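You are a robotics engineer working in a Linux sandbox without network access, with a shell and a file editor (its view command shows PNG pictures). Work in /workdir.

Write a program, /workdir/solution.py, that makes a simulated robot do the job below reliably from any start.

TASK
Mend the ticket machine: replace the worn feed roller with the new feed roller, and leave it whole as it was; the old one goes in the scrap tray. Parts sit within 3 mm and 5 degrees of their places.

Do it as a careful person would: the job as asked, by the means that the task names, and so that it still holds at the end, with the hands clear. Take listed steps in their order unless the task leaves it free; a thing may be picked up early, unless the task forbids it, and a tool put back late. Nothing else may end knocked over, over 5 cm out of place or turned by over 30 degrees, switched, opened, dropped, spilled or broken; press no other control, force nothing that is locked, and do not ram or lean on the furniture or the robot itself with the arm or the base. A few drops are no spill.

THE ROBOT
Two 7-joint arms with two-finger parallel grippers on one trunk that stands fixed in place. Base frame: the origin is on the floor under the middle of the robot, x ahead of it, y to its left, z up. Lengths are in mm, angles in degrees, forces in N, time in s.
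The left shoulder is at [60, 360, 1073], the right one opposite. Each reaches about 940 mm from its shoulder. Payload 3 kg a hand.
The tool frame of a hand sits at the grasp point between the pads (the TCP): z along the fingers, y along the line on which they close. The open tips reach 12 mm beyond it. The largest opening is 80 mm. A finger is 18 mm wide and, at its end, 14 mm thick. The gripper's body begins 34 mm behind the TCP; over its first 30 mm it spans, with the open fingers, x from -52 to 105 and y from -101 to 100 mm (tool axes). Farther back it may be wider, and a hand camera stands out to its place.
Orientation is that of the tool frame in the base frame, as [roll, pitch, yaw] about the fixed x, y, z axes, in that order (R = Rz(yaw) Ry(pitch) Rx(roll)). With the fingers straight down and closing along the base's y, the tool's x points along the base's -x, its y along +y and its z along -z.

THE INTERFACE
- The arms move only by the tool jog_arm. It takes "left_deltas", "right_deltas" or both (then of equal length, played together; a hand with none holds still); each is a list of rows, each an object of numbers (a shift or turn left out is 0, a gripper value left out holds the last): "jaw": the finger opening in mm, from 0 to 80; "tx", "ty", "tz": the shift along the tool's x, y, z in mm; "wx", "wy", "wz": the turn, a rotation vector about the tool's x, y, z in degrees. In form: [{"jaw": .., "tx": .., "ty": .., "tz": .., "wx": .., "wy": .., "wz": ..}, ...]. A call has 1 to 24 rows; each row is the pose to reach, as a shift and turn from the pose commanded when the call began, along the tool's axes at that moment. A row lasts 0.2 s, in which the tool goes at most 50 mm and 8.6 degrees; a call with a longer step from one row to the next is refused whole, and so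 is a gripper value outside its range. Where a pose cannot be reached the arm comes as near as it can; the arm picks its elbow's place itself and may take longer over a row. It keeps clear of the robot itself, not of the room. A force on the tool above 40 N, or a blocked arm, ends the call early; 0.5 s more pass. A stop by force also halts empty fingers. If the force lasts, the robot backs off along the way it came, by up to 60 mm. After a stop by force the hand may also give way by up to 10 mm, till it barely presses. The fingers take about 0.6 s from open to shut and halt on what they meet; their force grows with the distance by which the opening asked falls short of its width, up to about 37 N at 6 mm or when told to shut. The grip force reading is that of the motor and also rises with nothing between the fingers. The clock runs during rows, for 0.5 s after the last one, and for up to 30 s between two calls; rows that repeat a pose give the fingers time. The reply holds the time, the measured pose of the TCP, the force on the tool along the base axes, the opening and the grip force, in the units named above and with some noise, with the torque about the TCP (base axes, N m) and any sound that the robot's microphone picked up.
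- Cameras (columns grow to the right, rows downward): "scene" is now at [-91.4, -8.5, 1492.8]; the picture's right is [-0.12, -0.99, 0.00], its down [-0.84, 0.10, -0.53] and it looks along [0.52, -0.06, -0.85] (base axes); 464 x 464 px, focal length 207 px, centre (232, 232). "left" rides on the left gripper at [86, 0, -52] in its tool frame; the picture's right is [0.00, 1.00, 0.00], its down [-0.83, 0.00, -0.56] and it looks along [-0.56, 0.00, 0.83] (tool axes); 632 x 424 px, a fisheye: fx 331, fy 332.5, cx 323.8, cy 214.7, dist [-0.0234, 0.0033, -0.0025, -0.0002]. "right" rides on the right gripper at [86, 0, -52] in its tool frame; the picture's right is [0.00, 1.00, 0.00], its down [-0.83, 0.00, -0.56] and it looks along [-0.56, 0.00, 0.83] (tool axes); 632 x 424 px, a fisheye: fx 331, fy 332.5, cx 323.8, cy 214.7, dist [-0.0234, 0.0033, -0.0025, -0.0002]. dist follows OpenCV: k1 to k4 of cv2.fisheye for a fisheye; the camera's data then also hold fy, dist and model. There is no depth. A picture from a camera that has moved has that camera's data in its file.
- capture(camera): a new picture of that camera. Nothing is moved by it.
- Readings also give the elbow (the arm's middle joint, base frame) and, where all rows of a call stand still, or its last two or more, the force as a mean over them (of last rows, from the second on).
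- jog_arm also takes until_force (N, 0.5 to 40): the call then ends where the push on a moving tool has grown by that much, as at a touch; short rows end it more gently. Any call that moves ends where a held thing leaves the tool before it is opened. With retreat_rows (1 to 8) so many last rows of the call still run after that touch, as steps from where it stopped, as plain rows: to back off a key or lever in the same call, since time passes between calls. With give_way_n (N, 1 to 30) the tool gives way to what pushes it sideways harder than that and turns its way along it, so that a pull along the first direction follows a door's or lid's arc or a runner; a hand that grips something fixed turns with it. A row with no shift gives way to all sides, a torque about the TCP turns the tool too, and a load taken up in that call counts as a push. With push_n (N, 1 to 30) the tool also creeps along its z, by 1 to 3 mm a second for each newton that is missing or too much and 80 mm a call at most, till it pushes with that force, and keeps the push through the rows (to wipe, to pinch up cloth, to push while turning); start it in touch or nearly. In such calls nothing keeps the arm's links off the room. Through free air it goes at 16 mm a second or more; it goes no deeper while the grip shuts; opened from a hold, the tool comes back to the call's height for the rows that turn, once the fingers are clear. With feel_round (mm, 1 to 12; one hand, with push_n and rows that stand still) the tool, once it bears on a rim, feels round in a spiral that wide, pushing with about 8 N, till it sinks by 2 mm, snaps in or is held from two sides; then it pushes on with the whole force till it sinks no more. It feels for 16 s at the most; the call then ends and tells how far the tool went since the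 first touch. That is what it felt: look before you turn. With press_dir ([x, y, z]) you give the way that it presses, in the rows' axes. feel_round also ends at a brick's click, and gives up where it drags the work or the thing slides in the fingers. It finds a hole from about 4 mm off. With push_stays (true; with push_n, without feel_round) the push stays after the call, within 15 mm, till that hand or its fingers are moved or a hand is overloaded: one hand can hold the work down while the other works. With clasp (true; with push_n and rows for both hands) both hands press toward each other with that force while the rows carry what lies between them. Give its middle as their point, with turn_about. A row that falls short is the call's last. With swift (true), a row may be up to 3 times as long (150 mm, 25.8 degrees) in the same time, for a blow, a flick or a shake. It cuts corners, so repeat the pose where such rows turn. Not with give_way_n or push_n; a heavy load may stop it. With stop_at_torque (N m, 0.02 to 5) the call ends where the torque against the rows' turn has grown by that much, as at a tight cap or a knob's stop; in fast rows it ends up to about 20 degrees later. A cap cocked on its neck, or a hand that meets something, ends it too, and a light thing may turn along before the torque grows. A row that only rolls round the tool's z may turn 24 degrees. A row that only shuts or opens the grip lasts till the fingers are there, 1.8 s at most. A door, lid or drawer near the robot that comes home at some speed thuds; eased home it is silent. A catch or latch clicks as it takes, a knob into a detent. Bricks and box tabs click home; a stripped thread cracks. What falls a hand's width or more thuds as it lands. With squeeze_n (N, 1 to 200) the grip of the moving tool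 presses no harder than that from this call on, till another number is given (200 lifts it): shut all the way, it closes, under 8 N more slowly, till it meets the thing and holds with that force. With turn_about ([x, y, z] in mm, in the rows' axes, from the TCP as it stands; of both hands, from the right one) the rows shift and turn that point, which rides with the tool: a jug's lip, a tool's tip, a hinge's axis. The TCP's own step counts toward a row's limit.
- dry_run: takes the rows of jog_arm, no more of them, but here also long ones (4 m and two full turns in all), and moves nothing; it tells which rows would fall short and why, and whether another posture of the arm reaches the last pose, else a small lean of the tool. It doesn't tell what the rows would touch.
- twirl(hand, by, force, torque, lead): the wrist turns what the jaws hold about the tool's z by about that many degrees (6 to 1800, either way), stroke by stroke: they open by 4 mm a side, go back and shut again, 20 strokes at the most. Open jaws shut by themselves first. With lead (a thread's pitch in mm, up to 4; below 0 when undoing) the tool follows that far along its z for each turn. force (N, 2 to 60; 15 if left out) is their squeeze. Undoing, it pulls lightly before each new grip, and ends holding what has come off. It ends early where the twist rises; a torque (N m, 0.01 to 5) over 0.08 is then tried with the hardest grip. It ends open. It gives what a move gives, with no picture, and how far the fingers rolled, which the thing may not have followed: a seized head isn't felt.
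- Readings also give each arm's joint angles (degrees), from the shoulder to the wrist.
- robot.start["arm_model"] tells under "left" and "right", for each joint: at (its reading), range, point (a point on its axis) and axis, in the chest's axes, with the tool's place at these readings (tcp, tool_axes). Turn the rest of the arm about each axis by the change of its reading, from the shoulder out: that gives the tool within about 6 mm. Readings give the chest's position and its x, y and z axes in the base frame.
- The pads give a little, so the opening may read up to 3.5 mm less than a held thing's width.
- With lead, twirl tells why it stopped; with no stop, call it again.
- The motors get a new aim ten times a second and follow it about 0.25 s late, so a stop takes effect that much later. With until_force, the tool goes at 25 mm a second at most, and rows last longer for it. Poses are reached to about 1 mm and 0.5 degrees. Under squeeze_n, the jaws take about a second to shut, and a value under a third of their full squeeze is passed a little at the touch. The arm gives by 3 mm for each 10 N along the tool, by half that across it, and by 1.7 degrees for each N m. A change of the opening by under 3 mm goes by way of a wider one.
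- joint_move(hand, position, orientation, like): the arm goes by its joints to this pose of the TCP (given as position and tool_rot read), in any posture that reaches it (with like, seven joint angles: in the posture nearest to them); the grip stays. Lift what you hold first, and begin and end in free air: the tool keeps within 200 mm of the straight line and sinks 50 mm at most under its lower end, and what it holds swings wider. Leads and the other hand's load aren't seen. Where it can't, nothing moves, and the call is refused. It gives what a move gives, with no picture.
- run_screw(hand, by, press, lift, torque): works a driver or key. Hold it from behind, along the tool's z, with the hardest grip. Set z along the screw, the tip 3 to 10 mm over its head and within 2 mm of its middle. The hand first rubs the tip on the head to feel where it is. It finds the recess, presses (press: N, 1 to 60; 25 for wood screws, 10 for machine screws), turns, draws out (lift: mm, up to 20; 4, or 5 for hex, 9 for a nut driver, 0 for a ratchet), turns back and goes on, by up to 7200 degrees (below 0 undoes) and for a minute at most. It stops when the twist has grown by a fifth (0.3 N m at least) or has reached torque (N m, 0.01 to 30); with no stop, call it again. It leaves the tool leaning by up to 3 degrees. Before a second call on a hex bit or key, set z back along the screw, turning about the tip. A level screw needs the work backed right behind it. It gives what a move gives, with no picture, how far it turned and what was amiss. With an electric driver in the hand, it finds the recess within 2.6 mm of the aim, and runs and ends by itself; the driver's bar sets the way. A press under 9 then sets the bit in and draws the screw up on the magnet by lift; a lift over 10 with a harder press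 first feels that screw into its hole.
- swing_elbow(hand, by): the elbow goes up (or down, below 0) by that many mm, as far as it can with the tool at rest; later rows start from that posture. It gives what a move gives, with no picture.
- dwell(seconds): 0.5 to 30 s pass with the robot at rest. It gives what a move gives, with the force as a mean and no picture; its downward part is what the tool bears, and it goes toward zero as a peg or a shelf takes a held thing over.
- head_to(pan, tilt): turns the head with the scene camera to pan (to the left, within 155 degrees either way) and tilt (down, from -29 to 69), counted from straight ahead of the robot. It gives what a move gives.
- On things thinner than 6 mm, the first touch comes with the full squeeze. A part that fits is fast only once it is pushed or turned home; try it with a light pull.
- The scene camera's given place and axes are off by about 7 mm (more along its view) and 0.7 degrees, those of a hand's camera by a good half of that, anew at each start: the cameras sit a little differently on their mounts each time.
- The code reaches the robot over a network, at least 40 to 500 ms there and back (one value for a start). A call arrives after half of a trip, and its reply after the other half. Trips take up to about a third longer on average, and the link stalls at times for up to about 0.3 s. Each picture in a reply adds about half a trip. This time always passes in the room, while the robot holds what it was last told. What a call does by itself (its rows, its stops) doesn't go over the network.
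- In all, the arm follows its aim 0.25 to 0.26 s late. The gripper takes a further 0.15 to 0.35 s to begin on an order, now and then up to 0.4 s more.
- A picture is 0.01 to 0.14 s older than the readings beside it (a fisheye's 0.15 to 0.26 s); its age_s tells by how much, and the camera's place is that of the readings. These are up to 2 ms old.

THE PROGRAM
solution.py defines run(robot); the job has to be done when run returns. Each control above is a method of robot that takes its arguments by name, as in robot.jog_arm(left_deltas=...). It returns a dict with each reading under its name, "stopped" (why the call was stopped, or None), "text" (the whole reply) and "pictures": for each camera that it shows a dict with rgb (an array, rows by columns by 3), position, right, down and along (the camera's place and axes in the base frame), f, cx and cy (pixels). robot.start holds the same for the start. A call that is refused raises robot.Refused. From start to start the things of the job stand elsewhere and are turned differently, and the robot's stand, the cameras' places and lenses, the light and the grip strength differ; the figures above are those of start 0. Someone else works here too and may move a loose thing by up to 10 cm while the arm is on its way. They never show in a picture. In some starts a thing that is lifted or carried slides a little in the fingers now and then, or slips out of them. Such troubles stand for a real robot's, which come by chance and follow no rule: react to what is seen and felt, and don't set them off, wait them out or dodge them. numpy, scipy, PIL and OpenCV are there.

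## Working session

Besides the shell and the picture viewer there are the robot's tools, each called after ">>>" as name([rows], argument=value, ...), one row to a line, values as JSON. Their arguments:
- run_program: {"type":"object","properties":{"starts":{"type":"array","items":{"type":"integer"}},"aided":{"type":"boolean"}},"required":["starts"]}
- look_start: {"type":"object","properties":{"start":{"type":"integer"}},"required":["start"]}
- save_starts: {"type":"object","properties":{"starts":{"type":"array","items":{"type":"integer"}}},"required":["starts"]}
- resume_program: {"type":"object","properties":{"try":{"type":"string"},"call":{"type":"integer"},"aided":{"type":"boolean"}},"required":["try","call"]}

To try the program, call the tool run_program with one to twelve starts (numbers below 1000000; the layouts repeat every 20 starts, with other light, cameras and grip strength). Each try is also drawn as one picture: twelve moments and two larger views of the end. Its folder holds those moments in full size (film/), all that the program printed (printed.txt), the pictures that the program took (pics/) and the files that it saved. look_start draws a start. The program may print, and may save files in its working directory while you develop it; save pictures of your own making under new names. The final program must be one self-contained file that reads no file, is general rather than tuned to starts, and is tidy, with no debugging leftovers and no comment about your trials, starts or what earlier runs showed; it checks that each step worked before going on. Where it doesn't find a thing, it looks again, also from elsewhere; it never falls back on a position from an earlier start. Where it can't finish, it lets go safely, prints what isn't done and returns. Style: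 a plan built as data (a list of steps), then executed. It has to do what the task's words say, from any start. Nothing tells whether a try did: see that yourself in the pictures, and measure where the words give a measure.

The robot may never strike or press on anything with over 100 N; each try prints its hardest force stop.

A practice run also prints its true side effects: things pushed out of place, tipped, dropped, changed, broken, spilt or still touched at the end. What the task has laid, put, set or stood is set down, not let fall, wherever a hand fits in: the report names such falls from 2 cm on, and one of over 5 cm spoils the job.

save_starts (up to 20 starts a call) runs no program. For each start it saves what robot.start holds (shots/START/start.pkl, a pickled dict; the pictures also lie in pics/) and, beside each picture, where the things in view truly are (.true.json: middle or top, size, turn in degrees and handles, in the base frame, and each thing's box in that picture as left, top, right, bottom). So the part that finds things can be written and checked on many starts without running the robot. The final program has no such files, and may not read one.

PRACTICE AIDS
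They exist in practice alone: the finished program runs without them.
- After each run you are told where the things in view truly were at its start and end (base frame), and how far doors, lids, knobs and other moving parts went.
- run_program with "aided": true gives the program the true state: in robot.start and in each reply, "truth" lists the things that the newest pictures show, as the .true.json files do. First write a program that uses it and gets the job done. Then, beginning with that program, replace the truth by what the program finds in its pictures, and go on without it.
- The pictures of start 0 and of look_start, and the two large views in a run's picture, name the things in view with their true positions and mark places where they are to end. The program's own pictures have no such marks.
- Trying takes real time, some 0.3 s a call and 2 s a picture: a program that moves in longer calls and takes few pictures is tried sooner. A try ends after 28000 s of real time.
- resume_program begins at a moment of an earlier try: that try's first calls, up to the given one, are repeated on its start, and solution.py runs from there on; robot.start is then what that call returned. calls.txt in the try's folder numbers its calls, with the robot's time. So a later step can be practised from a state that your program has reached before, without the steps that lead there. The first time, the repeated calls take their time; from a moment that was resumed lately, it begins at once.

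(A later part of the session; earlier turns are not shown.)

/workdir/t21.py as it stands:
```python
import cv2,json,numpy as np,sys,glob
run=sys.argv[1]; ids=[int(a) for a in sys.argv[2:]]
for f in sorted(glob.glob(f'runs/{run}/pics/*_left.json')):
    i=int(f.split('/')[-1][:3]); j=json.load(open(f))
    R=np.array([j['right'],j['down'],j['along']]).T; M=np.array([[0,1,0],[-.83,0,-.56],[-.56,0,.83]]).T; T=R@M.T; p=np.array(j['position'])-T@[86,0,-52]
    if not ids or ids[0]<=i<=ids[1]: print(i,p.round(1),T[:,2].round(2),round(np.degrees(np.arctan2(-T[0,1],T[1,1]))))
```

>>> run_program(starts=[300,301,302,303,304,305,306,307,308,309])

```text
start 300: the program ran to its end; ended at 263 s after 116 calls; force stops 0; side effects: none; picture: runs/034_start300/film.png
truly, at the start (base frame, mm): ticket machine middle [386.0, -154.0, 824.0], turned -97.0 degrees; new feed roller middle [412.0, -46.0, 799.0], turned -90.0 degrees; bearing clip middle [358.0, -100.0, 846.0], turned -97.0 degrees; bearing clip middle [346.0, -199.0, 846.0], turned -97.0 degrees; worn feed roller middle [352.0, -144.0, 831.0], turned -7.0 degrees; kiosk scrap top [389.0, 51.0, 784.0], turned -62.0 degrees; scrap tray middle [389.0, 51.0, 791.0], turned -62.0 degrees; rubber stamp middle [660.0, -410.0, 909.0], turned -80.0 degrees; parcel scale tare button middle [576.0, -200.0, 844.0], slid to -0.0 (shut 0.0, open 2.0); ink pad middle [680.0, -550.0, 878.0], turned -90.0 degrees
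truly, at the end (base frame, mm): ticket machine middle [386.0, -154.0, 824.0], turned -98.0 degrees; new feed roller middle [353.0, -145.0, 831.0], turned 172.0 degrees; bearing clip middle [358.0, -100.0, 846.0], turned -98.0 degrees; bearing clip middle [345.0, -198.0, 846.0], turned -98.0 degrees; worn feed roller middle [391.0, 51.0, 793.0], turned -62.0 degrees; kiosk scrap top [390.0, 50.0, 784.0], turned -62.0 degrees; scrap tray middle [390.0, 50.0, 791.0], turned -62.0 degrees; rubber stamp middle [660.0, -410.0, 909.0], turned -80.0 degrees; ink pad middle [680.0, -550.0, 878.0], turned -90.0 degrees; marker pen middle [600.0, -720.0, 879.0], turned -20.0 degrees; parcel scale tare button middle [576.0, -200.0, 844.0], slid to -0.0 (shut 0.0, open 2.0); parcel scale middle [695.0, -140.0, 970.0], turned -90.0 degrees
truly, parts that move: parcel scale tare button slides from 0 (shut) to 2 (open) mm: -0 at the start, -0 to -0 on the way, -0 at the end
Done: the new roller is clipped in, and the worn one is in the scrap tray.

start 301: the program ran to its end; ended at 260 s after 115 calls; force stops 0; side effects: none; picture: runs/034_start301/film.png
truly, at the start (base frame, mm): ticket machine middle [545.0, -51.0, 824.0], turned -95.0 degrees; new feed roller middle [562.0, 54.0, 799.0], turned -90.0 degrees; bearing clip middle [514.0, 1.0, 846.0], turned -95.0 degrees; bearing clip middle [505.0, -97.0, 846.0], turned -95.0 degrees; worn feed roller middle [510.0, -43.0, 831.0], turned -167.0 degrees; kiosk scrap top [606.0, 166.0, 784.0], turned -90.0 degrees; scrap tray middle [606.0, 166.0, 791.0], turned -90.0 degrees; parcel scale tare button middle [726.0, -100.0, 844.0], slid to -0.0 (shut 0.0, open 2.0); rubber stamp middle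 [810.0, -310.0, 909.0], turned -80.0 degrees; ink pad middle [830.0, -450.0, 878.0], turned -90.0 degrees; parcel scale middle [845.0, -40.0, 970.0], turned -90.0 degrees
truly, at the end (base frame, mm): ticket machine middle [545.0, -51.0, 824.0], turned -95.0 degrees; new feed roller middle [510.0, -43.0, 831.0], turned -5.0 degrees; bearing clip middle [514.0, 1.0, 846.0], turned -95.0 degrees; bearing clip middle [505.0, -97.0, 846.0], turned -94.0 degrees; worn feed roller middle [606.0, 166.0, 792.0], turned 90.0 degrees; kiosk scrap top [605.0, 166.0, 784.0], turned -90.0 degrees; scrap tray middle [605.0, 166.0, 791.0], turned -90.0 degrees; parcel scale middle [845.0, -40.0, 970.0], turned -90.0 degrees; parcel scale tare button middle [726.0, -100.0, 844.0], slid to -0.0 (shut 0.0, open 2.0)
truly, parts that move: parcel scale tare button slides from 0 (shut) to 2 (open) mm: -0 at the start, -0 to -0 on the way, -0 at the end
Done: the new roller is clipped in, and the worn one is in the scrap tray.

start 302: the program ran to its end; ended at 251 s after 119 calls; force stops 0; side effects: none; picture: runs/034_start302/film.png
truly, at the start (base frame, mm): ticket machine middle [462.0, -110.0, 824.0], turned -87.0 degrees; new feed roller middle [462.0, 4.0, 799.0], turned -90.0 degrees; bearing clip middle [425.0, -62.0, 846.0], turned -87.0 degrees; bearing clip middle [430.0, -161.0, 846.0], turned -87.0 degrees; worn feed roller middle [426.0, -107.0, 831.0], turned 3.0 degrees; kiosk scrap top [482.0, 106.0, 784.0], turned -97.0 degrees; rubber stamp middle [710.0, -360.0, 909.0], turned -80.0 degrees; scrap tray middle [482.0, 106.0, 791.0], turned -97.0 degrees; parcel scale tare button middle [626.0, -150.0, 844.0], slid to -0.0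 (shut 0.0, open 2.0); ink pad middle [730.0, -500.0, 878.0], turned -90.0 degrees; parcel scale middle [745.0, -90.0, 970.0], turned -90.0 degrees
truly, at the end (base frame, mm): ticket machine middle [462.0, -109.0, 824.0], turned -87.0 degrees; new feed roller middle [427.0, -107.0, 831.0], turned -177.0 degrees; bearing clip middle [424.0, -62.0, 846.0], turned -87.0 degrees; bearing clip middle [429.0, -161.0, 846.0], turned -87.0 degrees; worn feed roller middle [481.0, 106.0, 793.0], turned 83.0 degrees; kiosk scrap top [482.0, 106.0, 784.0], turned -97.0 degrees; scrap tray middle [482.0, 106.0, 791.0], turned -97.0 degrees; parcel scale tare button middle [626.0, -150.0, 844.0], slid to -0.0 (shut 0.0, open 2.0); marker pen middle [650.0, -670.0, 879.0], turned -20.0 degrees; parcel scale middle [745.0, -90.0, 970.0], turned -90.0 degrees; ink pad middle [730.0, -500.0, 878.0], turned -90.0 degrees; rubber stamp middle [710.0, -360.0, 909.0], turned -80.0 degrees
truly, parts that move: parcel scale tare button slides from 0 (shut) to 2 (open) mm: -0 at the start, -0 to -0 on the way, -0 at the end
Done: the new roller is clipped in, and the worn one is in the scrap tray.

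start 303: the program ran to its end; ended at 288 s after 115 calls; force stops 0; side effects: none; picture: runs/034_start303/film.png
truly, at the start (base frame, mm): ticket machine middle [377.0, -65.0, 824.0], turned -86.0 degrees; new feed roller middle [362.0, 54.0, 799.0], turned -90.0 degrees; bearing clip middle [339.0, -18.0, 846.0], turned -86.0 degrees; bearing clip middle [346.0, -117.0, 846.0], turned -86.0 degrees; worn feed roller middle [341.0, -63.0, 831.0], turned 4.0 degrees; kiosk scrap top [346.0, 162.0, 784.0], turned -101.0 degrees; rubber stamp middle [610.0, -310.0, 909.0], turned -80.0 degrees; ink pad middle [630.0, -450.0, 878.0], turned -90.0 degrees; parcel scale tare button middle [526.0, -100.0, 844.0], slid to -0.0 (shut 0.0, open 2.0); scrap tray middle [346.0, 162.0, 791.0], turned -101.0 degrees; marker pen middle [550.0, -620.0, 879.0], turned -20.0 degrees; parcel scale middle [645.0, -40.0, 970.0], turned -90.0 degrees; stapler arm middle [870.0, -372.0, 911.0], turned to -0.0 degrees (shut 0.0, open 9.0); stapler middle [870.0, -370.0, 886.0], turned -75.0 degrees; top supply unit drawer middle [712.0, -510.0, 744.0], slid to 0.0 (shut 0.0, open 445.0); label roll middle [870.0, -570.0, 898.0], turned -90.0 degrees
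truly, at the end (base frame, mm): ticket machine middle [376.0, -65.0, 824.0], turned -87.0 degrees; new feed roller middle [341.0, -63.0, 831.0], turned -177.0 degrees; bearing clip middle [339.0, -18.0, 846.0], turned -87.0 degrees; bearing clip middle [344.0, -117.0, 846.0], turned -86.0 degrees; worn feed roller middle [346.0, 162.0, 792.0], turned 79.0 degrees; kiosk scrap top [346.0, 162.0, 784.0], turned -101.0 degrees; scrap tray middle [346.0, 162.0, 791.0], turned -101.0 degrees; marker pen middle [550.0, -620.0, 879.0], turned -20.0 degrees; ink pad middle [630.0, -450.0, 878.0], turned -90.0 degrees; rubber stamp middle [610.0, -310.0, 909.0], turned -80.0 degrees; parcel scale tare button middle [526.0, -100.0, 844.0], slid to -0.0 (shut 0.0, open 2.0); parcel scale middle [645.0, -40.0, 970.0], turned -90.0 degrees; calculator middle [670.0, -720.0, 880.0], turned -98.0 degrees
truly, parts that move: parcel scale tare button slides from 0 (shut) to 2 (open) mm: -0 at the start, -0 to -0 on the way, -0 at the end; stapler arm turns from 0 (shut) to 9 (open) degrees: -0 at the start, -0 to -0 on the way, -0 at the end; top supply unit drawer slides from 0 (shut) to 445 (open) mm: 0 at the start, 0 to 0 on the way, 0 at the end
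Done: the new roller is clipped in, and the worn one is in the scrap tray.

start 304: the program ran to its end; ended at 268 s after 116 calls; force stops 0; side effects: none; picture: runs/034_start304/film.png
truly, at the start (base frame, mm): ticket machine middle [464.0, -152.0, 824.0], turned -92.0 degrees; new feed roller middle [462.0, -46.0, 799.0], turned -90.0 degrees; bearing clip middle [431.0, -101.0, 846.0], turned -92.0 degrees; bearing clip middle [427.0, -200.0, 846.0], turned -92.0 degrees; worn feed roller middle [428.0, -145.0, 831.0], turned -2.0 degrees; kiosk scrap top [467.0, 45.0, 784.0], turned -71.0 degrees; rubber stamp middle [710.0, -410.0, 909.0], turned -80.0 degrees; ink pad middle [730.0, -550.0, 878.0], turned -90.0 degrees; parcel scale tare button middle [626.0, -200.0, 844.0], slid to -0.0 (shut 0.0, open 2.0); scrap tray middle [467.0, 45.0, 791.0], turned -71.0 degrees; marker pen middle [650.0, -720.0, 879.0], turned -20.0 degrees; parcel scale middle [745.0, -140.0, 970.0], turned -90.0 degrees
truly, at the end (base frame, mm): ticket machine middle [463.0, -152.0, 824.0], turned -93.0 degrees; new feed roller middle [428.0, -144.0, 831.0], turned -3.0 degrees; bearing clip middle [431.0, -101.0, 846.0], turned -93.0 degrees; bearing clip middle [426.0, -200.0, 846.0], turned -92.0 degrees; worn feed roller middle [469.0, 46.0, 793.0], turned -72.0 degrees; kiosk scrap top [467.0, 45.0, 784.0], turned -71.0 degrees; scrap tray middle [467.0, 45.0, 791.0], turned -71.0 degrees; parcel scale tare button middle [626.0, -200.0, 844.0], slid to -0.0 (shut 0.0, open 2.0); parcel scale middle [745.0, -140.0, 970.0], turned -90.0 degrees; rubber stamp middle [710.0, -410.0, 909.0], turned -80.0 degrees; ink pad middle [730.0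, -550.0, 878.0], turned -90.0 degrees; marker pen middle [650.0, -720.0, 879.0], turned -20.0 degrees
truly, parts that move: parcel scale tare button slides from 0 (shut) to 2 (open) mm: -0 at the start, -0 to -0 on the way, -0 at the end
Done: the new roller is clipped in, and the worn one is in the scrap tray.

start 305: the program ran to its end; ended at 249 s after 116 calls; force stops 0; side effects: none; picture: runs/034_start305/film.png
truly, at the start (base frame, mm): ticket machine middle [542.0, -120.0, 824.0], turned -99.0 degrees; new feed roller middle [562.0, 4.0, 799.0], turned -90.0 degrees; bearing clip middle [515.0, -66.0, 846.0], turned -99.0 degrees; bearing clip middle [500.0, -164.0, 846.0], turned -99.0 degrees; worn feed roller middle [508.0, -110.0, 831.0], turned -9.0 degrees; kiosk scrap top [586.0, 95.0, 784.0], turned 86.0 degrees; scrap tray middle [586.0, 95.0, 791.0], turned 86.0 degrees; rubber stamp middle [810.0, -360.0, 909.0], turned -80.0 degrees; parcel scale middle [845.0, -90.0, 970.0], turned -90.0 degrees; ink pad middle [830.0, -500.0, 878.0], turned -90.0 degrees; parcel scale tare button middle [726.0, -150.0, 844.0], slid to -0.0 (shut 0.0, open 2.0); marker pen middle [750.0, -670.0, 879.0], turned -20.0 degrees
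truly, at the end (base frame, mm): ticket machine middle [542.0, -120.0, 824.0], turned -99.0 degrees; new feed roller middle [508.0, -110.0, 831.0], turned -9.0 degrees; bearing clip middle [515.0, -66.0, 846.0], turned -99.0 degrees; bearing clip middle [500.0, -164.0, 846.0], turned -98.0 degrees; worn feed roller middle [586.0, 96.0, 793.0], turned 86.0 degrees; kiosk scrap top [586.0, 95.0, 784.0], turned 86.0 degrees; scrap tray middle [586.0, 95.0, 791.0], turned 86.0 degrees; parcel scale tare button middle [726.0, -150.0, 844.0], slid to -0.0 (shut 0.0, open 2.0); parcel scale middle [845.0, -90.0, 970.0], turned -90.0 degrees
truly, parts that move: parcel scale tare button slides from 0 (shut) to 2 (open) mm: -0 at the start, -0 to -0 on the way, -0 at the end
Done: the new roller is clipped in, and the worn one is in the scrap tray.

start 306: the program ran to its end; ended at 262 s after 116 calls; force stops 0; side effects: none; picture: runs/034_start306/film.png
truly, at the start (base frame, mm): ticket machine middle [475.0, -166.0, 824.0], turned -92.0 degrees; new feed roller middle [462.0, -46.0, 799.0], turned -90.0 degrees; bearing clip middle [442.0, -115.0, 846.0], turned -92.0 degrees; bearing clip middle [438.0, -214.0, 846.0], turned -92.0 degrees; worn feed roller middle [440.0, -159.0, 831.0], turned -2.0 degrees; kiosk scrap top [475.0, 47.0, 784.0], turned -78.0 degrees; scrap tray middle [475.0, 47.0, 791.0], turned -78.0 degrees; parcel scale middle [745.0, -140.0, 970.0], turned -90.0 degrees; parcel scale tare button middle [626.0, -200.0, 844.0], slid to -0.0 (shut 0.0, open 2.0); rubber stamp middle [710.0, -410.0, 909.0], turned -80.0 degrees; ink pad middle [730.0, -550.0, 878.0], turned -90.0 degrees
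truly, at the end (base frame, mm): ticket machine middle [475.0, -166.0, 824.0], turned -92.0 degrees; new feed roller middle [441.0, -160.0, 831.0], turned 178.0 degrees; bearing clip middle [442.0, -115.0, 846.0], turned -93.0 degrees; bearing clip middle [438.0, -214.0, 846.0], turned -93.0 degrees; worn feed roller middle [477.0, 47.0, 793.0], turned -78.0 degrees; kiosk scrap top [475.0, 47.0, 784.0], turned -78.0 degrees; scrap tray middle [475.0, 47.0, 791.0], turned -78.0 degrees; parcel scale tare button middle [626.0, -200.0, 844.0], slid to -0.0 (shut 0.0, open 2.0); parcel scale middle [745.0, -140.0, 970.0], turned -90.0 degrees; rubber stamp middle [710.0, -410.0, 909.0], turned -80.0 degrees; ink pad middle [730.0, -550.0, 878.0], turned -90.0 degrees; marker pen middle [650.0, -720.0, 879.0], turned -20.0 degrees
truly, parts that move: parcel scale tare button slides from 0 (shut) to 2 (open) mm: -0 at the start, -0 to -0 on the way, -0 at the end
Done: the new roller is clipped in, and the worn one is in the scrap tray.

start 307: the program ran to its end; ended at 289 s after 115 calls; force stops 0; side effects: none; picture: runs/034_start307/film.png
truly, at the start (base frame, mm): ticket machine middle [470.0, -179.0, 824.0], turned -93.0 degrees; new feed roller middle [462.0, -46.0, 799.0], turned -90.0 degrees; bearing clip middle [437.0, -128.0, 846.0], turned -93.0 degrees; bearing clip middle [432.0, -226.0, 846.0], turned -93.0 degrees; worn feed roller middle [434.0, -172.0, 831.0], turned -3.0 degrees; kiosk scrap top [528.0, 59.0, 784.0], turned -79.0 degrees; scrap tray middle [528.0, 59.0, 791.0], turned -79.0 degrees; rubber stamp middle [710.0, -410.0, 909.0], turned -80.0 degrees; ink pad middle [730.0, -550.0, 878.0], turned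 -90.0 degrees; parcel scale tare button middle [626.0, -200.0, 844.0], slid to -0.0 (shut 0.0, open 2.0); marker pen middle [650.0, -720.0, 879.0], turned -20.0 degrees
truly, at the end (base frame, mm): ticket machine middle [469.0, -179.0, 824.0], turned -93.0 degrees; new feed roller middle [435.0, -172.0, 831.0], turned 177.0 degrees; bearing clip middle [437.0, -128.0, 846.0], turned -94.0 degrees; bearing clip middle [432.0, -226.0, 846.0], turned -94.0 degrees; worn feed roller middle [529.0, 59.0, 793.0], turned -80.0 degrees; kiosk scrap top [528.0, 59.0, 784.0], turned -79.0 degrees; scrap tray middle [528.0, 59.0, 791.0], turned -79.0 degrees; parcel scale middle [745.0, -140.0, 970.0], turned -90.0 degrees; parcel scale tare button middle [626.0, -200.0, 844.0], slid to -0.0 (shut 0.0, open 2.0); rubber stamp middle [710.0, -410.0, 909.0], turned -80.0 degrees; ink pad middle [730.0, -550.0, 878.0], turned -90.0 degrees; marker pen middle [650.0, -720.0, 879.0], turned -20.0 degrees
truly, parts that move: parcel scale tare button slides from 0 (shut) to 2 (open) mm: -0 at the start, -0 to -0 on the way, -0 at the end
Done: the new roller is clipped in, and the worn one is in the scrap tray.

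start 308: the program ran to its end; ended at 305 s after 133 calls; force stops 0; side effects: none; picture: runs/034_start308/film.png
truly, at the start (base frame, mm): ticket machine middle [542.0, -64.0, 824.0], turned -86.0 degrees; new feed roller middle [562.0, 54.0, 799.0], turned -90.0 degrees; bearing clip middle [504.0, -17.0, 846.0], turned -86.0 degrees; bearing clip middle [510.0, -116.0, 846.0], turned -86.0 degrees; worn feed roller middle [506.0, -61.0, 831.0], turned 4.0 degrees; kiosk scrap top [596.0, 182.0, 784.0], turned -70.0 degrees; scrap tray middle [596.0, 182.0, 791.0], turned -70.0 degrees; parcel scale tare button middle [726.0, -100.0, 844.0], slid to -0.0 (shut 0.0, open 2.0); rubber stamp middle [810.0, -310.0, 909.0], turned -80.0 degrees
truly, at the end (base frame, mm): ticket machine middle [541.0, -64.0, 824.0], turned -87.0 degrees; new feed roller middle [506.0, -60.0, 831.0], turned 3.0 degrees; bearing clip middle [503.0, -17.0, 846.0], turned -87.0 degrees; bearing clip middle [509.0, -116.0, 846.0], turned -87.0 degrees; worn feed roller middle [596.0, 181.0, 793.0], turned -70.0 degrees; kiosk scrap top [596.0, 182.0, 784.0], turned -70.0 degrees; scrap tray middle [596.0, 182.0, 791.0], turned -70.0 degrees; parcel scale middle [845.0, -40.0, 970.0], turned -90.0 degrees; parcel scale tare button middle [726.0, -100.0, 844.0], slid to -0.0 (shut 0.0, open 2.0)
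truly, parts that move: parcel scale tare button slides from 0 (shut) to 2 (open) mm: -0 at the start, -0 to -0 on the way, -0 at the end
Done: the new roller is clipped in, and the worn one is in the scrap tray.

start 309: the program ran to its end; ended at 252 s after 119 calls; force stops 0; side effects: none; picture: runs/034_start309/film.png
truly, at the start (base frame, mm): ticket machine middle [492.0, 35.0, 824.0], turned -95.0 degrees; new feed roller middle [462.0, 154.0, 799.0], turned -90.0 degrees; bearing clip middle [462.0, 87.0, 846.0], turned -95.0 degrees; bearing clip middle [453.0, -11.0, 846.0], turned -95.0 degrees; worn feed roller middle [457.0, 43.0, 831.0], turned -5.0 degrees; kiosk scrap top [462.0, 245.0, 784.0], turned -80.0 degrees; scrap tray middle [462.0, 245.0, 791.0], turned -80.0 degrees; rubber stamp middle [710.0, -210.0, 909.0], turned -80.0 degrees; parcel scale tare button middle [626.0, 0.0, 844.0], slid to -0.0 (shut 0.0, open 2.0); ink pad middle [730.0, -350.0, 878.0], turned -90.0 degrees; parcel scale middle [745.0, 60.0, 970.0], turned -90.0 degrees
truly, at the end (base frame, mm): ticket machine middle [492.0, 35.0, 824.0], turned -95.0 degrees; new feed roller middle [458.0, 43.0, 831.0], turned 175.0 degrees; bearing clip middle [462.0, 88.0, 846.0], turned -96.0 degrees; bearing clip middle [453.0, -11.0, 846.0], turned -95.0 degrees; worn feed roller middle [462.0, 244.0, 792.0], turned 100.0 degrees; kiosk scrap top [462.0, 245.0, 784.0], turned -80.0 degrees; scrap tray middle [462.0, 245.0, 791.0], turned -80.0 degrees; marker pen middle [650.0, -520.0, 879.0], turned -20.0 degrees; parcel scale tare button middle [626.0, 0.0, 844.0], slid to -0.0 (shut 0.0, open 2.0); parcel scale middle [745.0, 60.0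, 970.0], turned -90.0 degrees; ink pad middle [730.0, -350.0, 878.0], turned -90.0 degrees
truly, parts that move: parcel scale tare button slides from 0 (shut) to 2 (open) mm: -0 at the start, -0 to -0 on the way, -0 at the end
Done: the new roller is clipped in, and the worn one is in the scrap tray.
```

>>> run_program(starts=[310,311,312,313,314,315,316,317,318,319])

```text
start 310: the program ran to its end; ended at 281 s after 116 calls; force stops 0; side effects: none; picture: runs/035_start310/film.png
truly, at the start (base frame, mm): ticket machine middle [529.0, 38.0, 824.0], turned -92.0 degrees; new feed roller middle [512.0, 154.0, 799.0], turned -90.0 degrees; bearing clip middle [496.0, 89.0, 846.0], turned -92.0 degrees; bearing clip middle [492.0, -10.0, 846.0], turned -92.0 degrees; worn feed roller middle [494.0, 45.0, 831.0], turned -164.0 degrees; kiosk scrap top [488.0, 235.0, 784.0], turned -100.0 degrees; rubber stamp middle [760.0, -210.0, 909.0], turned -80.0 degrees; ink pad middle [780.0, -350.0, 878.0], turned -90.0 degrees; parcel scale tare button middle [676.0, 0.0, 844.0], slid to -0.0 (shut 0.0, open 2.0); scrap tray middle [488.0, 235.0, 791.0], turned -100.0 degrees; parcel scale middle [795.0, 60.0, 970.0], turned -90.0 degrees; marker pen middle [700.0, -520.0, 879.0], turned -20.0 degrees; stapler arm middle [1020.0, -271.0, 911.0], turned to -0.0 degrees (shut 0.0, open 9.0)
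truly, at the end (base frame, mm): ticket machine middle [528.0, 38.0, 824.0], turned -92.0 degrees; new feed roller middle [493.0, 44.0, 831.0], turned 178.0 degrees; bearing clip middle [495.0, 89.0, 846.0], turned -93.0 degrees; bearing clip middle [491.0, -10.0, 846.0], turned -93.0 degrees; worn feed roller middle [488.0, 234.0, 793.0], turned -100.0 degrees; kiosk scrap top [488.0, 235.0, 784.0], turned -100.0 degrees; scrap tray middle [488.0, 235.0, 791.0], turned -100.0 degrees; parcel scale tare button middle [676.0, 0.0, 844.0], slid to -0.0 (shut 0.0, open 2.0); parcel scale middle [795.0, 60.0, 970.0], turned -90.0 degrees; marker pen middle [700.0, -520.0, 879.0], turned -20.0 degrees
truly, parts that move: parcel scale tare button slides from 0 (shut) to 2 (open) mm: -0 at the start, -0 to -0 on the way, -0 at the end; stapler arm turns from 0 (shut) to 9 (open) degrees: -0 at the start, -0 to -0 on the way, -0 at the end
Done: the new roller is clipped in, and the worn one is in the scrap tray.

start 311: the program ran to its end; ended at 275 s after 119 calls; force stops 0; side effects: none; picture: runs/035_start311/film.png
truly, at the start (base frame, mm): ticket machine middle [458.0, -8.0, 824.0], turned -98.0 degrees; new feed roller middle [462.0, 104.0, 799.0], turned -90.0 degrees; bearing clip middle [430.0, 45.0, 846.0], turned -98.0 degrees; bearing clip middle [417.0, -53.0, 846.0], turned -98.0 degrees; worn feed roller middle [424.0, 2.0, 831.0], turned -8.0 degrees; kiosk scrap top [456.0, 215.0, 784.0], turned -83.0 degrees; parcel scale tare button middle [626.0, -50.0, 844.0], slid to -0.0 (shut 0.0, open 2.0); rubber stamp middle [710.0, -260.0, 909.0], turned -80.0 degrees; parcel scale middle [745.0, 10.0, 970.0], turned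 -90.0 degrees; scrap tray middle [456.0, 215.0, 791.0], turned -83.0 degrees; ink pad middle [730.0, -400.0, 878.0], turned -90.0 degrees
truly, at the end (base frame, mm): ticket machine middle [458.0, -8.0, 824.0], turned -98.0 degrees; new feed roller middle [423.0, 2.0, 831.0], turned -8.0 degrees; bearing clip middle [430.0, 46.0, 846.0], turned -98.0 degrees; bearing clip middle [416.0, -52.0, 846.0], turned -98.0 degrees; worn feed roller middle [456.0, 215.0, 793.0], turned 97.0 degrees; kiosk scrap top [456.0, 215.0, 784.0], turned -83.0 degrees; scrap tray middle [456.0, 215.0, 791.0], turned -83.0 degrees; marker pen middle [650.0, -570.0, 879.0], turned -20.0 degrees; parcel scale tare button middle [626.0, -50.0, 844.0], slid to -0.0 (shut 0.0, open 2.0); parcel scale middle [745.0, 10.0, 970.0], turned -90.0 degrees; ink pad middle [730.0, -400.0, 878.0], turned -90.0 degrees
truly, parts that move: parcel scale tare button slides from 0 (shut) to 2 (open) mm: -0 at the start, -0 to -0 on the way, -0 at the end
Done: the new roller is clipped in, and the worn one is in the scrap tray.

start 312: the program ran to its end; ended at 255 s after 120 calls; force stops 0; side effects: none; picture: runs/035_start312/film.png
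truly, at the start (base frame, mm): ticket machine middle [415.0, 49.0, 824.0], turned -92.0 degrees; new feed roller middle [412.0, 154.0, 799.0], turned -90.0 degrees; bearing clip middle [381.0, 100.0, 846.0], turned -92.0 degrees; bearing clip middle [378.0, 1.0, 846.0], turned -92.0 degrees; worn feed roller middle [380.0, 56.0, 831.0], turned -164.0 degrees; kiosk scrap top [445.0, 227.0, 784.0], turned -90.0 degrees; rubber stamp middle [660.0, -210.0, 909.0], turned -80.0 degrees; parcel scale tare button middle [576.0, 0.0, 844.0], slid to -0.0 (shut 0.0, open 2.0); ink pad middle [680.0, -350.0, 878.0], turned -90.0 degrees; parcel scale middle [695.0, 60.0, 970.0], turned -90.0 degrees; scrap tray middle [445.0, 227.0, 791.0], turned -90.0 degrees; marker pen middle [600.0, -520.0, 879.0], turned -20.0 degrees; stapler arm middle [920.0, -271.0, 911.0], turned to -0.0 degrees (shut 0.0, open 9.0); stapler middle [920.0, -270.0, 886.0], turned -75.0 degrees
truly, at the end (base frame, mm): ticket machine middle [414.0, 50.0, 824.0], turned -92.0 degrees; new feed roller middle [380.0, 57.0, 831.0], turned 178.0 degrees; bearing clip middle [381.0, 101.0, 846.0], turned -92.0 degrees; bearing clip middle [377.0, 2.0, 846.0], turned -93.0 degrees; worn feed roller middle [445.0, 227.0, 793.0], turned -90.0 degrees; kiosk scrap top [445.0, 227.0, 784.0], turned -90.0 degrees; scrap tray middle [445.0, 227.0, 791.0], turned -90.0 degrees; marker pen middle [600.0, -520.0, 879.0], turned -20.0 degrees; parcel scale tare button middle [576.0, 0.0, 844.0], slid to -0.0 (shut 0.0, open 2.0); parcel scale middle [695.0, 60.0, 970.0], turned -90.0 degrees; ink pad middle [680.0, -350.0, 878.0], turned -90.0 degrees; calculator middle [720.0, -620.0, 880.0], turned -98.0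 degrees
truly, parts that move: parcel scale tare button slides from 0 (shut) to 2 (open) mm: -0 at the start, -0 to -0 on the way, -0 at the end; stapler arm turns from 0 (shut) to 9 (open) degrees: -0 at the start, -0 to -0 on the way, -0 at the end
Done: the new roller is clipped in, and the worn one is in the scrap tray.

start 313: the program ran to its end; ended at 285 s after 115 calls; force stops 0; side effects: none; picture: runs/035_start313/film.png
truly, at the start (base frame, mm): ticket machine middle [548.0, -10.0, 824.0], turned -89.0 degrees; new feed roller middle [512.0, 104.0, 799.0], turned -90.0 degrees; bearing clip middle [512.0, 39.0, 846.0], turned -89.0 degrees; bearing clip middle [515.0, -60.0, 846.0], turned -89.0 degrees; worn feed roller middle [513.0, -6.0, 831.0], turned 1.0 degrees; kiosk scrap top [519.0, 220.0, 784.0], turned -83.0 degrees; parcel scale tare button middle [676.0, -50.0, 844.0], slid to -0.0 (shut 0.0, open 2.0); rubber stamp middle [760.0, -260.0, 909.0], turned -80.0 degrees; scrap tray middle [519.0, 220.0, 791.0], turned -83.0 degrees; parcel scale middle [795.0, 10.0, 970.0], turned -90.0 degrees; ink pad middle [780.0, -400.0, 878.0], turned -90.0 degrees
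truly, at the end (base frame, mm): ticket machine middle [548.0, -10.0, 824.0], turned -89.0 degrees; new feed roller middle [513.0, -6.0, 831.0], turned -179.0 degrees; bearing clip middle [512.0, 39.0, 846.0], turned -89.0 degrees; bearing clip middle [514.0, -60.0, 846.0], turned -89.0 degrees; worn feed roller middle [519.0, 220.0, 793.0], turned 97.0 degrees; kiosk scrap top [518.0, 219.0, 784.0], turned -83.0 degrees; scrap tray middle [518.0, 219.0, 791.0], turned -83.0 degrees; parcel scale tare button middle [676.0, -50.0, 844.0], slid to -0.0 (shut 0.0, open 2.0); parcel scale middle [795.0, 10.0, 970.0], turned -90.0 degrees; marker pen middle [700.0, -570.0, 879.0], turned -20.0 degrees
truly, parts that move: parcel scale tare button slides from 0 (shut) to 2 (open) mm: -0 at the start, -0 to -0 on the way, -0 at the end
Done: the new roller is clipped in, and the worn one is in the scrap tray.

start 314: the program ran to its end; ended at 310 s after 137 calls; force stops 0; side effects: none; picture: runs/035_start314/film.png
truly, at the start (base frame, mm): ticket machine middle [535.0, -1.0, 824.0], turned -97.0 degrees; new feed roller middle [562.0, 104.0, 799.0], turned -90.0 degrees; bearing clip middle [506.0, 53.0, 846.0], turned -97.0 degrees; bearing clip middle [495.0, -46.0, 846.0], turned -97.0 degrees; worn feed roller middle [501.0, 9.0, 831.0], turned -7.0 degrees; kiosk scrap top [544.0, 194.0, 784.0], turned -87.0 degrees; scrap tray middle [544.0, 194.0, 791.0], turned -87.0 degrees; parcel scale tare button middle [726.0, -50.0, 844.0], slid to -0.0 (shut 0.0, open 2.0); rubber stamp middle [810.0, -260.0, 909.0], turned -80.0 degrees; ink pad middle [830.0, -400.0, 878.0], turned -90.0 degrees
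truly, at the end (base frame, mm): ticket machine middle [535.0, 0.0, 824.0], turned -96.0 degrees; new feed roller middle [501.0, 8.0, 831.0], turned -6.0 degrees; bearing clip middle [506.0, 53.0, 846.0], turned -96.0 degrees; bearing clip middle [495.0, -46.0, 846.0], turned -96.0 degrees; worn feed roller middle [544.0, 194.0, 793.0], turned 94.0 degrees; kiosk scrap top [543.0, 194.0, 784.0], turned -87.0 degrees; scrap tray middle [543.0, 194.0, 791.0], turned -87.0 degrees; parcel scale tare button middle [726.0, -50.0, 844.0], slid to -0.0 (shut 0.0, open 2.0); parcel scale middle [845.0, 10.0, 970.0], turned -90.0 degrees
truly, parts that move: parcel scale tare button slides from 0 (shut) to 2 (open) mm: -0 at the start, -0 to -0 on the way, -0 at the end
Done: the new roller is clipped in, and the worn one is in the scrap tray.

start 315: the program ran to its end; ended at 290 s after 132 calls; force stops 0; side effects: none; picture: runs/035_start315/film.png
truly, at the start (base frame, mm): ticket machine middle [486.0, -114.0, 824.0], turned -95.0 degrees; new feed roller middle [512.0, 4.0, 799.0], turned -90.0 degrees; bearing clip middle [455.0, -62.0, 846.0], turned -95.0 degrees; bearing clip middle [447.0, -161.0, 846.0], turned -95.0 degrees; worn feed roller middle [451.0, -106.0, 831.0], turned -5.0 degrees; kiosk scrap top [544.0, 118.0, 784.0], turned -77.0 degrees; rubber stamp middle [760.0, -360.0, 909.0], turned -80.0 degrees; scrap tray middle [544.0, 118.0, 791.0], turned -77.0 degrees; ink pad middle [780.0, -500.0, 878.0], turned -90.0 degrees; parcel scale tare button middle [676.0, -150.0, 844.0], slid to -0.0 (shut 0.0, open 2.0); marker pen middle [700.0, -670.0, 879.0], turned -20.0 degrees; parcel scale middle [795.0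, -90.0, 970.0], turned -90.0 degrees
truly, at the end (base frame, mm): ticket machine middle [485.0, -114.0, 824.0], turned -95.0 degrees; new feed roller middle [451.0, -107.0, 831.0], turned 175.0 degrees; bearing clip middle [454.0, -62.0, 846.0], turned -95.0 degrees; bearing clip middle [446.0, -160.0, 846.0], turned -95.0 degrees; worn feed roller middle [545.0, 118.0, 792.0], turned -77.0 degrees; kiosk scrap top [544.0, 118.0, 784.0], turned -77.0 degrees; scrap tray middle [544.0, 118.0, 791.0], turned -77.0 degrees; parcel scale middle [795.0, -90.0, 970.0], turned -90.0 degrees; parcel scale tare button middle [676.0, -150.0, 844.0], slid to -0.0 (shut 0.0, open 2.0); marker pen middle [700.0, -670.0, 879.0], turned -20.0 degrees
truly, parts that move: parcel scale tare button slides from 0 (shut) to 2 (open) mm: -0 at the start, -0 to -0 on the way, -0 at the end
Done: the new roller is clipped in, and the worn one is in the scrap tray.

start 316: the program ran to its end; ended at 284 s after 130 calls; force stops 0; side effects: none; picture: runs/035_start316/film.png
truly, at the start (base frame, mm): ticket machine middle [492.0, -67.0, 824.0], turned -83.0 degrees; new feed roller middle [512.0, 54.0, 799.0], turned -90.0 degrees; bearing clip middle [451.0, -23.0, 846.0], turned -83.0 degrees; bearing clip middle [464.0, -121.0, 846.0], turned -83.0 degrees; worn feed roller middle [456.0, -67.0, 831.0], turned 7.0 degrees; kiosk scrap top [548.0, 189.0, 784.0], turned 90.0 degrees; rubber stamp middle [760.0, -310.0, 909.0], turned -80.0 degrees; parcel scale tare button middle [676.0, -100.0, 844.0], slid to -0.0 (shut 0.0, open 2.0); scrap tray middle [548.0, 189.0, 791.0], turned 90.0 degrees; ink pad middle [780.0, -450.0, 878.0], turned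 -90.0 degrees; parcel scale middle [795.0, -40.0, 970.0], turned -90.0 degrees
truly, at the end (base frame, mm): ticket machine middle [491.0, -67.0, 824.0], turned -83.0 degrees; new feed roller middle [456.0, -67.0, 831.0], turned -173.0 degrees; bearing clip middle [450.0, -22.0, 846.0], turned -83.0 degrees; bearing clip middle [462.0, -120.0, 846.0], turned -83.0 degrees; worn feed roller middle [548.0, 190.0, 792.0], turned 90.0 degrees; kiosk scrap top [548.0, 189.0, 784.0], turned 90.0 degrees; scrap tray middle [548.0, 189.0, 791.0], turned 90.0 degrees; parcel scale middle [795.0, -40.0, 970.0], turned -90.0 degrees; parcel scale tare button middle [676.0, -100.0, 844.0], slid to -0.0 (shut 0.0, open 2.0); marker pen middle [700.0, -620.0, 879.0], turned -20.0 degrees
truly, parts that move: parcel scale tare button slides from 0 (shut) to 2 (open) mm: -0 at the start, -0 to -0 on the way, -0 at the end
Done: the new roller is clipped in, and the worn one is in the scrap tray.

start 317: the program ran to its end; ended at 405 s after 176 calls; force stops 0; side effects: none; picture: runs/035_start317/film.png
truly, at the start (base frame, mm): ticket machine middle [339.0, -171.0, 824.0], turned -88.0 degrees; new feed roller middle [362.0, -46.0, 799.0], turned -90.0 degrees; bearing clip middle [302.0, -123.0, 846.0], turned -88.0 degrees; bearing clip middle [306.0, -222.0, 846.0], turned -88.0 degrees; worn feed roller middle [303.0, -167.0, 831.0], turned 2.0 degrees; kiosk scrap top [382.0, 50.0, 784.0], turned -77.0 degrees; rubber stamp middle [610.0, -410.0, 909.0], turned -80.0 degrees; parcel scale middle [645.0, -140.0, 970.0], turned -90.0 degrees; ink pad middle [630.0, -550.0, 878.0], turned -90.0 degrees; parcel scale tare button middle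 [526.0, -200.0, 844.0], slid to -0.0 (shut 0.0, open 2.0); scrap tray middle [382.0, 50.0, 791.0], turned -77.0 degrees; marker pen middle [550.0, -720.0, 879.0], turned -20.0 degrees
truly, at the end (base frame, mm): ticket machine middle [336.0, -169.0, 824.0], turned -88.0 degrees; new feed roller middle [301.0, -165.0, 831.0], turned -178.0 degrees; bearing clip middle [300.0, -120.0, 846.0], turned -88.0 degrees; bearing clip middle [303.0, -219.0, 846.0], turned -88.0 degrees; worn feed roller middle [383.0, 50.0, 793.0], turned -77.0 degrees; kiosk scrap top [382.0, 50.0, 784.0], turned -77.0 degrees; scrap tray middle [382.0, 50.0, 791.0], turned -77.0 degrees; rubber stamp middle [610.0, -410.0, 909.0], turned -80.0 degrees; ink pad middle [630.0, -550.0, 878.0], turned -90.0 degrees; marker pen middle [550.0, -720.0, 879.0], turned -20.0 degrees; parcel scale tare button middle [526.0, -200.0, 844.0], slid to -0.0 (shut 0.0, open 2.0); parcel scale middle [645.0, -140.0, 970.0], turned -90.0 degrees
truly, parts that move: parcel scale tare button slides from 0 (shut) to 2 (open) mm: -0 at the start, -0 to -0 on the way, -0 at the end
the gear side clip has moved: trying again
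Done: the new roller is clipped in, and the worn one is in the scrap tray.

start 318: the program ran to its end; ended at 243 s after 115 calls; force stops 0; side effects: none; picture: runs/035_start318/film.png
truly, at the start (base frame, mm): ticket machine middle [507.0, 35.0, 824.0], turned -100.0 degrees; new feed roller middle [512.0, 154.0, 799.0], turned -90.0 degrees; bearing clip middle [481.0, 90.0, 846.0], turned -100.0 degrees; bearing clip middle [464.0, -8.0, 846.0], turned -100.0 degrees; worn feed roller middle [473.0, 46.0, 831.0], turned -10.0 degrees; kiosk scrap top [539.0, 235.0, 784.0], turned -95.0 degrees; rubber stamp middle [760.0, -210.0, 909.0], turned -80.0 degrees; scrap tray middle [539.0, 235.0, 791.0], turned -95.0 degrees; parcel scale tare button middle [676.0, 0.0, 844.0], slid to -0.0 (shut 0.0, open 2.0); ink pad middle [780.0, -350.0, 878.0], turned -90.0 degrees; parcel scale middle [795.0, 60.0, 970.0], turned -90.0 degrees; stapler arm middle [1020.0, -272.0, 911.0], turned to -0.0 degrees (shut 0.0, open 9.0); marker pen middle [700.0, -520.0, 879.0], turned -20.0 degrees; stapler middle [1020.0, -270.0, 886.0], turned -75.0 degrees
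truly, at the end (base frame, mm): ticket machine middle [506.0, 35.0, 824.0], turned -100.0 degrees; new feed roller middle [473.0, 47.0, 831.0], turned 170.0 degrees; bearing clip middle [480.0, 90.0, 846.0], turned -100.0 degrees; bearing clip middle [464.0, -8.0, 846.0], turned -100.0 degrees; worn feed roller middle [540.0, 236.0, 793.0], turned 85.0 degrees; kiosk scrap top [539.0, 235.0, 784.0], turned -95.0 degrees; scrap tray middle [539.0, 235.0, 791.0], turned -95.0 degrees; parcel scale tare button middle [676.0, 0.0, 844.0], slid to -0.0 (shut 0.0, open 2.0); parcel scale middle [795.0, 60.0, 970.0], turned -90.0 degrees; marker pen middle [700.0, -520.0, 879.0], turned -20.0 degrees
truly, parts that move: parcel scale tare button slides from 0 (shut) to 2 (open) mm: -0 at the start, -0 to -0 on the way, -0 at the end; stapler arm turns from 0 (shut) to 9 (open) degrees: -0 at the start, -0 to -0 on the way, -0 at the end
Done: the new roller is clipped in, and the worn one is in the scrap tray.

start 319: the program ran to its end; ended at 236 s after 115 calls; force stops 0; side effects: none; picture: runs/035_start319/film.png
truly, at the start (base frame, mm): ticket machine middle [438.0, -117.0, 824.0], turned -102.0 degrees; new feed roller middle [412.0, 4.0, 799.0], turned -90.0 degrees; bearing clip middle [413.0, -61.0, 846.0], turned -102.0 degrees; bearing clip middle [393.0, -158.0, 846.0], turned -102.0 degrees; worn feed roller middle [404.0, -104.0, 831.0], turned -12.0 degrees; kiosk scrap top [424.0, 94.0, 784.0], turned -92.0 degrees; parcel scale tare button middle [576.0, -150.0, 844.0], slid to -0.0 (shut 0.0, open 2.0); rubber stamp middle [660.0, -360.0, 909.0], turned -80.0 degrees; scrap tray middle [424.0, 94.0, 791.0],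 turned -92.0 degrees; parcel scale middle [695.0, -90.0, 970.0], turned -90.0 degrees; ink pad middle [680.0, -500.0, 878.0], turned -90.0 degrees
truly, at the end (base frame, mm): ticket machine middle [437.0, -116.0, 824.0], turned -102.0 degrees; new feed roller middle [404.0, -104.0, 831.0], turned 168.0 degrees; bearing clip middle [413.0, -61.0, 846.0], turned -102.0 degrees; bearing clip middle [392.0, -158.0, 846.0], turned -102.0 degrees; worn feed roller middle [424.0, 94.0, 792.0], turned 88.0 degrees; kiosk scrap top [424.0, 94.0, 784.0], turned -92.0 degrees; scrap tray middle [424.0, 94.0, 791.0], turned -92.0 degrees; marker pen middle [600.0, -670.0, 879.0], turned -20.0 degrees; parcel scale tare button middle [576.0, -150.0, 844.0], slid to -0.0 (shut 0.0, open 2.0); ink pad middle [680.0, -500.0, 878.0], turned -90.0 degrees; parcel scale middle [695.0, -90.0, 970.0], turned -90.0 degrees; rubber stamp middle [660.0, -360.0, 909.0], turned -80.0 degrees
truly, parts that move: parcel scale tare button slides from 0 (shut) to 2 (open) mm: -0 at the start, -0 to -0 on the way, -0 at the end
Done: the new roller is clipped in, and the worn one is in the scrap tray.
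```

```bash
cd /workdir && python - <<'E'
import cv2,numpy as np,glob
T=[]
for r in sorted(glob.glob('runs/034_*')+glob.glob('runs/035_*')):
    fs=sorted(glob.glob(r+'/pics/*_left.png')); im=cv2.imread(fs[-5])[100:330,150:500]
    im=np.clip(im*(110/im.mean()),0,255).astype(np.uint8)
    cv2.putText(im,r[-3:],(4,18),0,0.6,(0,255,255),2); T.append(im)
cv2.imwrite('ends.png',np.vstack([np.hstack(T[k:k+4]) for k in range(0,len(T),4)]))
E
```

```text
(no output)
```

View /workdir/ends.png

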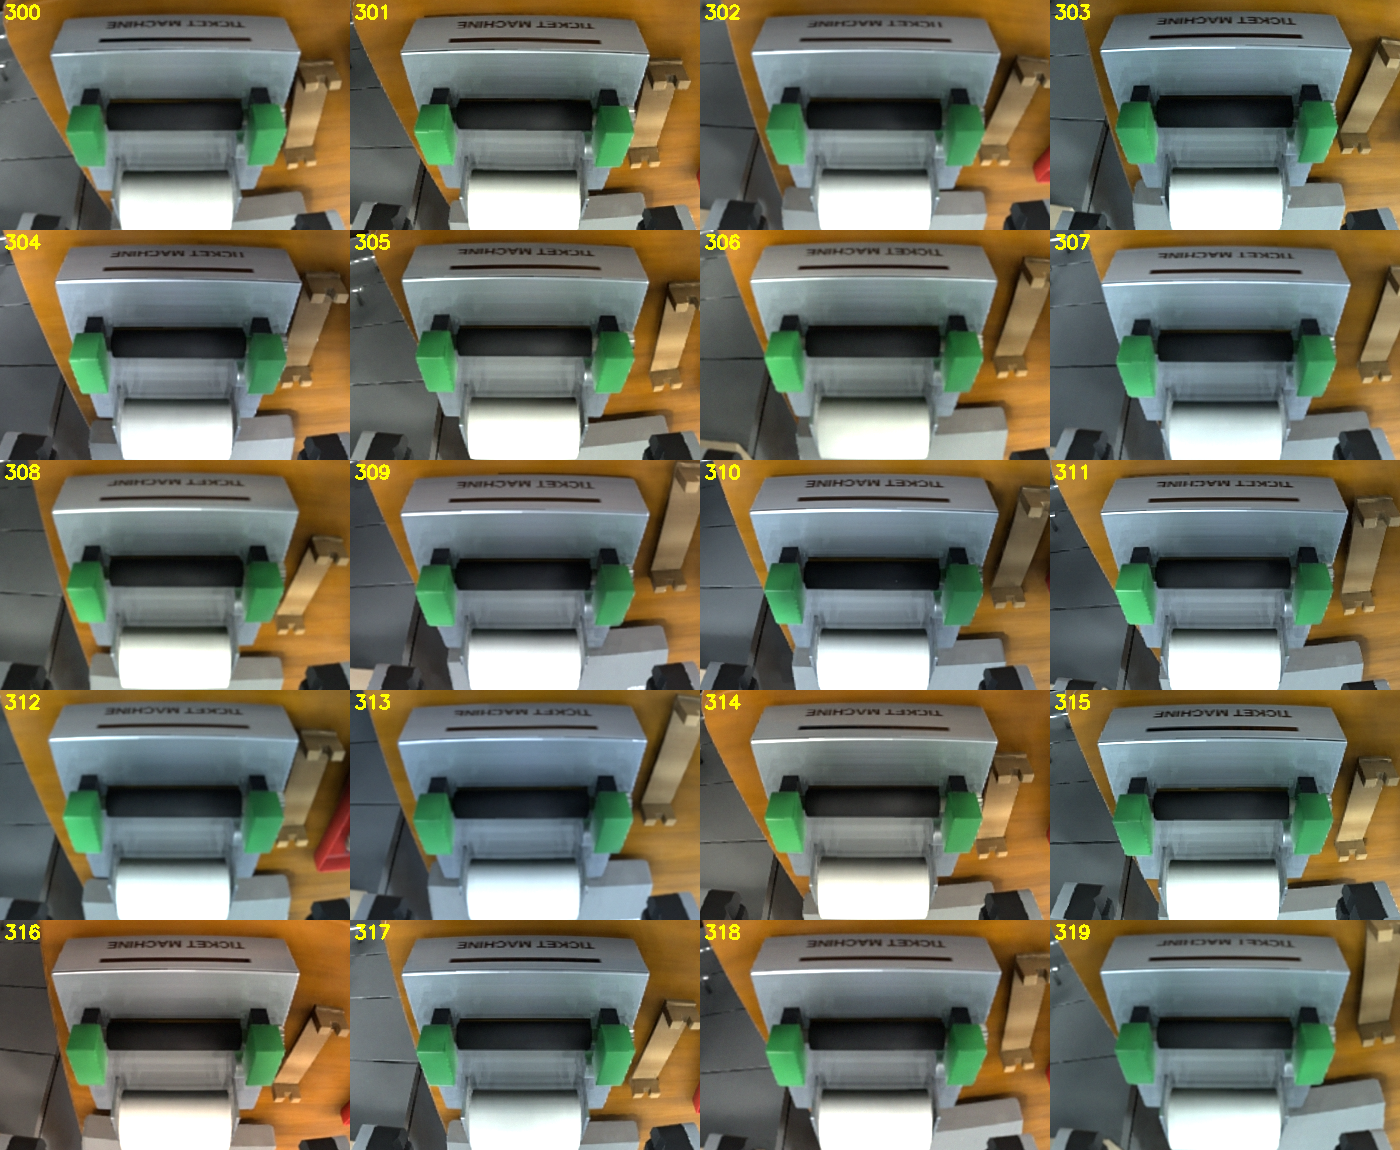

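```bash
cd /workdir && python t21.py 035_start317 0 400 | awk '{printf "%s | ", $0} NR%2==0{print ""}' | sed -E 's/ +/ /g'
```

```text
0 [ 580.2 21.5 1106.9] [ 0. 0. -1.] 0 | 4 [ 363.4 -44.4 1020.1] [-0.56 -0. -0.83] 0 | 
6 [ 360.4 104.2 1018.5] [-0.56 -0. -0.83] 0 | 9 [ 347.1 -169.3 934. ] [-0.56 -0.05 -0.83] 5 | 
11 [ 254.1 -174.8 931.9] [ 0.24 0.02 -0.97] 5 | 14 [ 303.3 -150.9 939.6] [-0. 0.03 -1. ] -85 | 
17 [ 301.3 -121.1 889.5] [-0. 0. -1.] -87 | 23 [ 302.6 -124.8 876.6] [-0. -0.01 -1. ] -88 | 
26 [341.2 147.3 825.1] [ 0. -0. -1.] -90 | 32 [338.8 148.8 837.2] [-0. -0.02 -1. ] -90 | 
35 [ 308.7 -221. 891.9] [ 0. -0. -1.] -87 | 41 [ 304.9 -222.9 876.1] [-0. -0. -1.] -87 | 
45 [426.7 165.2 823.3] [ 0. -0. -1.] -90 | 51 [424.8 166.2 837.6] [-0. 0.02 -1. ] -90 | 
54 [ 300.7 -172.8 875.2] [ 0.05 -0. -1. ] -87 | 60 [ 304.9 -172.6 862.4] [ 0.05 -0. -1. ] -87 | 
63 [375.9 48.5 832.2] [-0.01 -0. -1. ] -166 | 69 [377. 50.1 838.5] [-0.01 -0. -1. ] -167 | 
73 [334.3 -36.5 842.9] [-0. -0.21 -0.98] 0 | 79 [333.1 -46. 829.1] [ 0.01 -0.21 -0.98] 0 | 
83 [416.2 265.5 820. ] [-0.01 -0.01 -1. ] -135 | 89 [418.1 264.8 834.1] [-0.01 0. -1. ] -136 | 
92 [393.2 238.1 835. ] [-0.01 -0. -1. ] -135 | 97 [391.5 239.2 816.6] [-0. -0.01 -1. ] -135 | 
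101 [ 302.5 -174. 865.8] [ 0.06 -0.01 -1. ] -87 | 110 [ 299.1 -174.9 873.8] [ 0.06 -0. -1. ] -88 | 
112 [429.7 166.5 831.8] [-0. -0. -1.] -90 | 118 [426.7 168.8 820.7] [-0. -0. -1.] -90 | 
122 [ 304. -220.1 883.1] [-0.01 -0. -1. ] -88 | 128 [ 303.4 -218.9 854.8] [-0. 0. -1.] -88 | 
131 [ 303.8 -219.8 896.9] [-0. 0. -1.] -88 | 138 [343.1 145.9 835.2] [ 0. -0. -1.] -90 | 
140 [ 381.8 74.5 1018.8] [-0.56 0. -0.83] 0 | 142 [ 379.9 223.6 1017.1] [-0.56 0. -0.83] 0 | 
145 [323.5 193.5 935.4] [-0.56 0. -0.83] 0 | 147 [286.7 57.4 915.7] [ 0.25 -0. -0.97] 0 | 
149 [363.7 189. 934.4] [-0. 0.04 -1. ] -90 | 154 [ 323.6 120. 1018.4] [-0.56 -0. -0.83] 0 | 
156 [ 326.1 271.5 1019.6] [-0.56 0. -0.83] 0 | 158 [323.5 196.5 934.4] [-0.56 -0. -0.83] 0 | 
161 [286.2 55. 916.6] [ 0.25 -0. -0.97] 0 | 163 [361.2 190.6 935.1] [-0. 0.03 -1. ] -90 | 
165 [284.5 170. 830. ] [-0.01 0.5 -0.87] -90 | 171 [284.5 190.8 822.9] [-0.02 0.5 -0.87] -90 | 
173 [338.9 141.4 823.9] [ 0. 0.5 -0.87] -90 | 178 [337.9 121.5 834. ] [ 0.01 0.51 -0.86] -91 | 
181 [338. 147.5 835.5] [ 0. -0. -1.] -91 | 186 [339.2 147.2 820.2] [ 0. -0. -1.] -90 | 
188 [ 299.9 -117.8 881.4] [ 0. 0.01 -1. ] -88 | 194 [ 300. -120.8 857.2] [ 0. -0. -1.] -88 | 
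197 [ 301.1 -121.4 896.7] [ 0.01 -0. -1. ] -88 | 199 [ 342.5 -167.7 935.8] [-0.56 -0.02 -0.83] 2 | 
202 [ 252. -170.8 930.4] [ 0.24 0.01 -0.97] 2 | 204 [ 302.2 -150.5 939.9] [-0.01 0.03 -1. ] -88 | 
206 [425.1 52.3 924.3] [-0.55 0. -0.83] 0 | 208 [ 422.6 -21.9 1020. ] [-0.56 0.01 -0.83] 0 | 
211 [ 421.4 124.6 1017.7] [-0.56 -0. -0.83] 0 | 
```

```bash
cd /workdir && python - <<'E'
import cv2,numpy as np
T=[]
for i in (32,73,112,138,149,165,171,173,178):
    im=cv2.resize(cv2.imread(f'runs/035_start317/pics/{i:03d}_left.png'),None,fx=.66,fy=.66,interpolation=cv2.INTER_AREA)
    im=np.clip(im*(90/im.mean()),0,255).astype(np.uint8); cv2.putText(im,str(i),(4,18),0,0.6,(0,255,255),2); T.append(im)
cv2.imwrite('w317.png',np.vstack([np.hstack(T[k:k+3]) for k in range(0,9,3)]))
E
```

```text
(no output)
```

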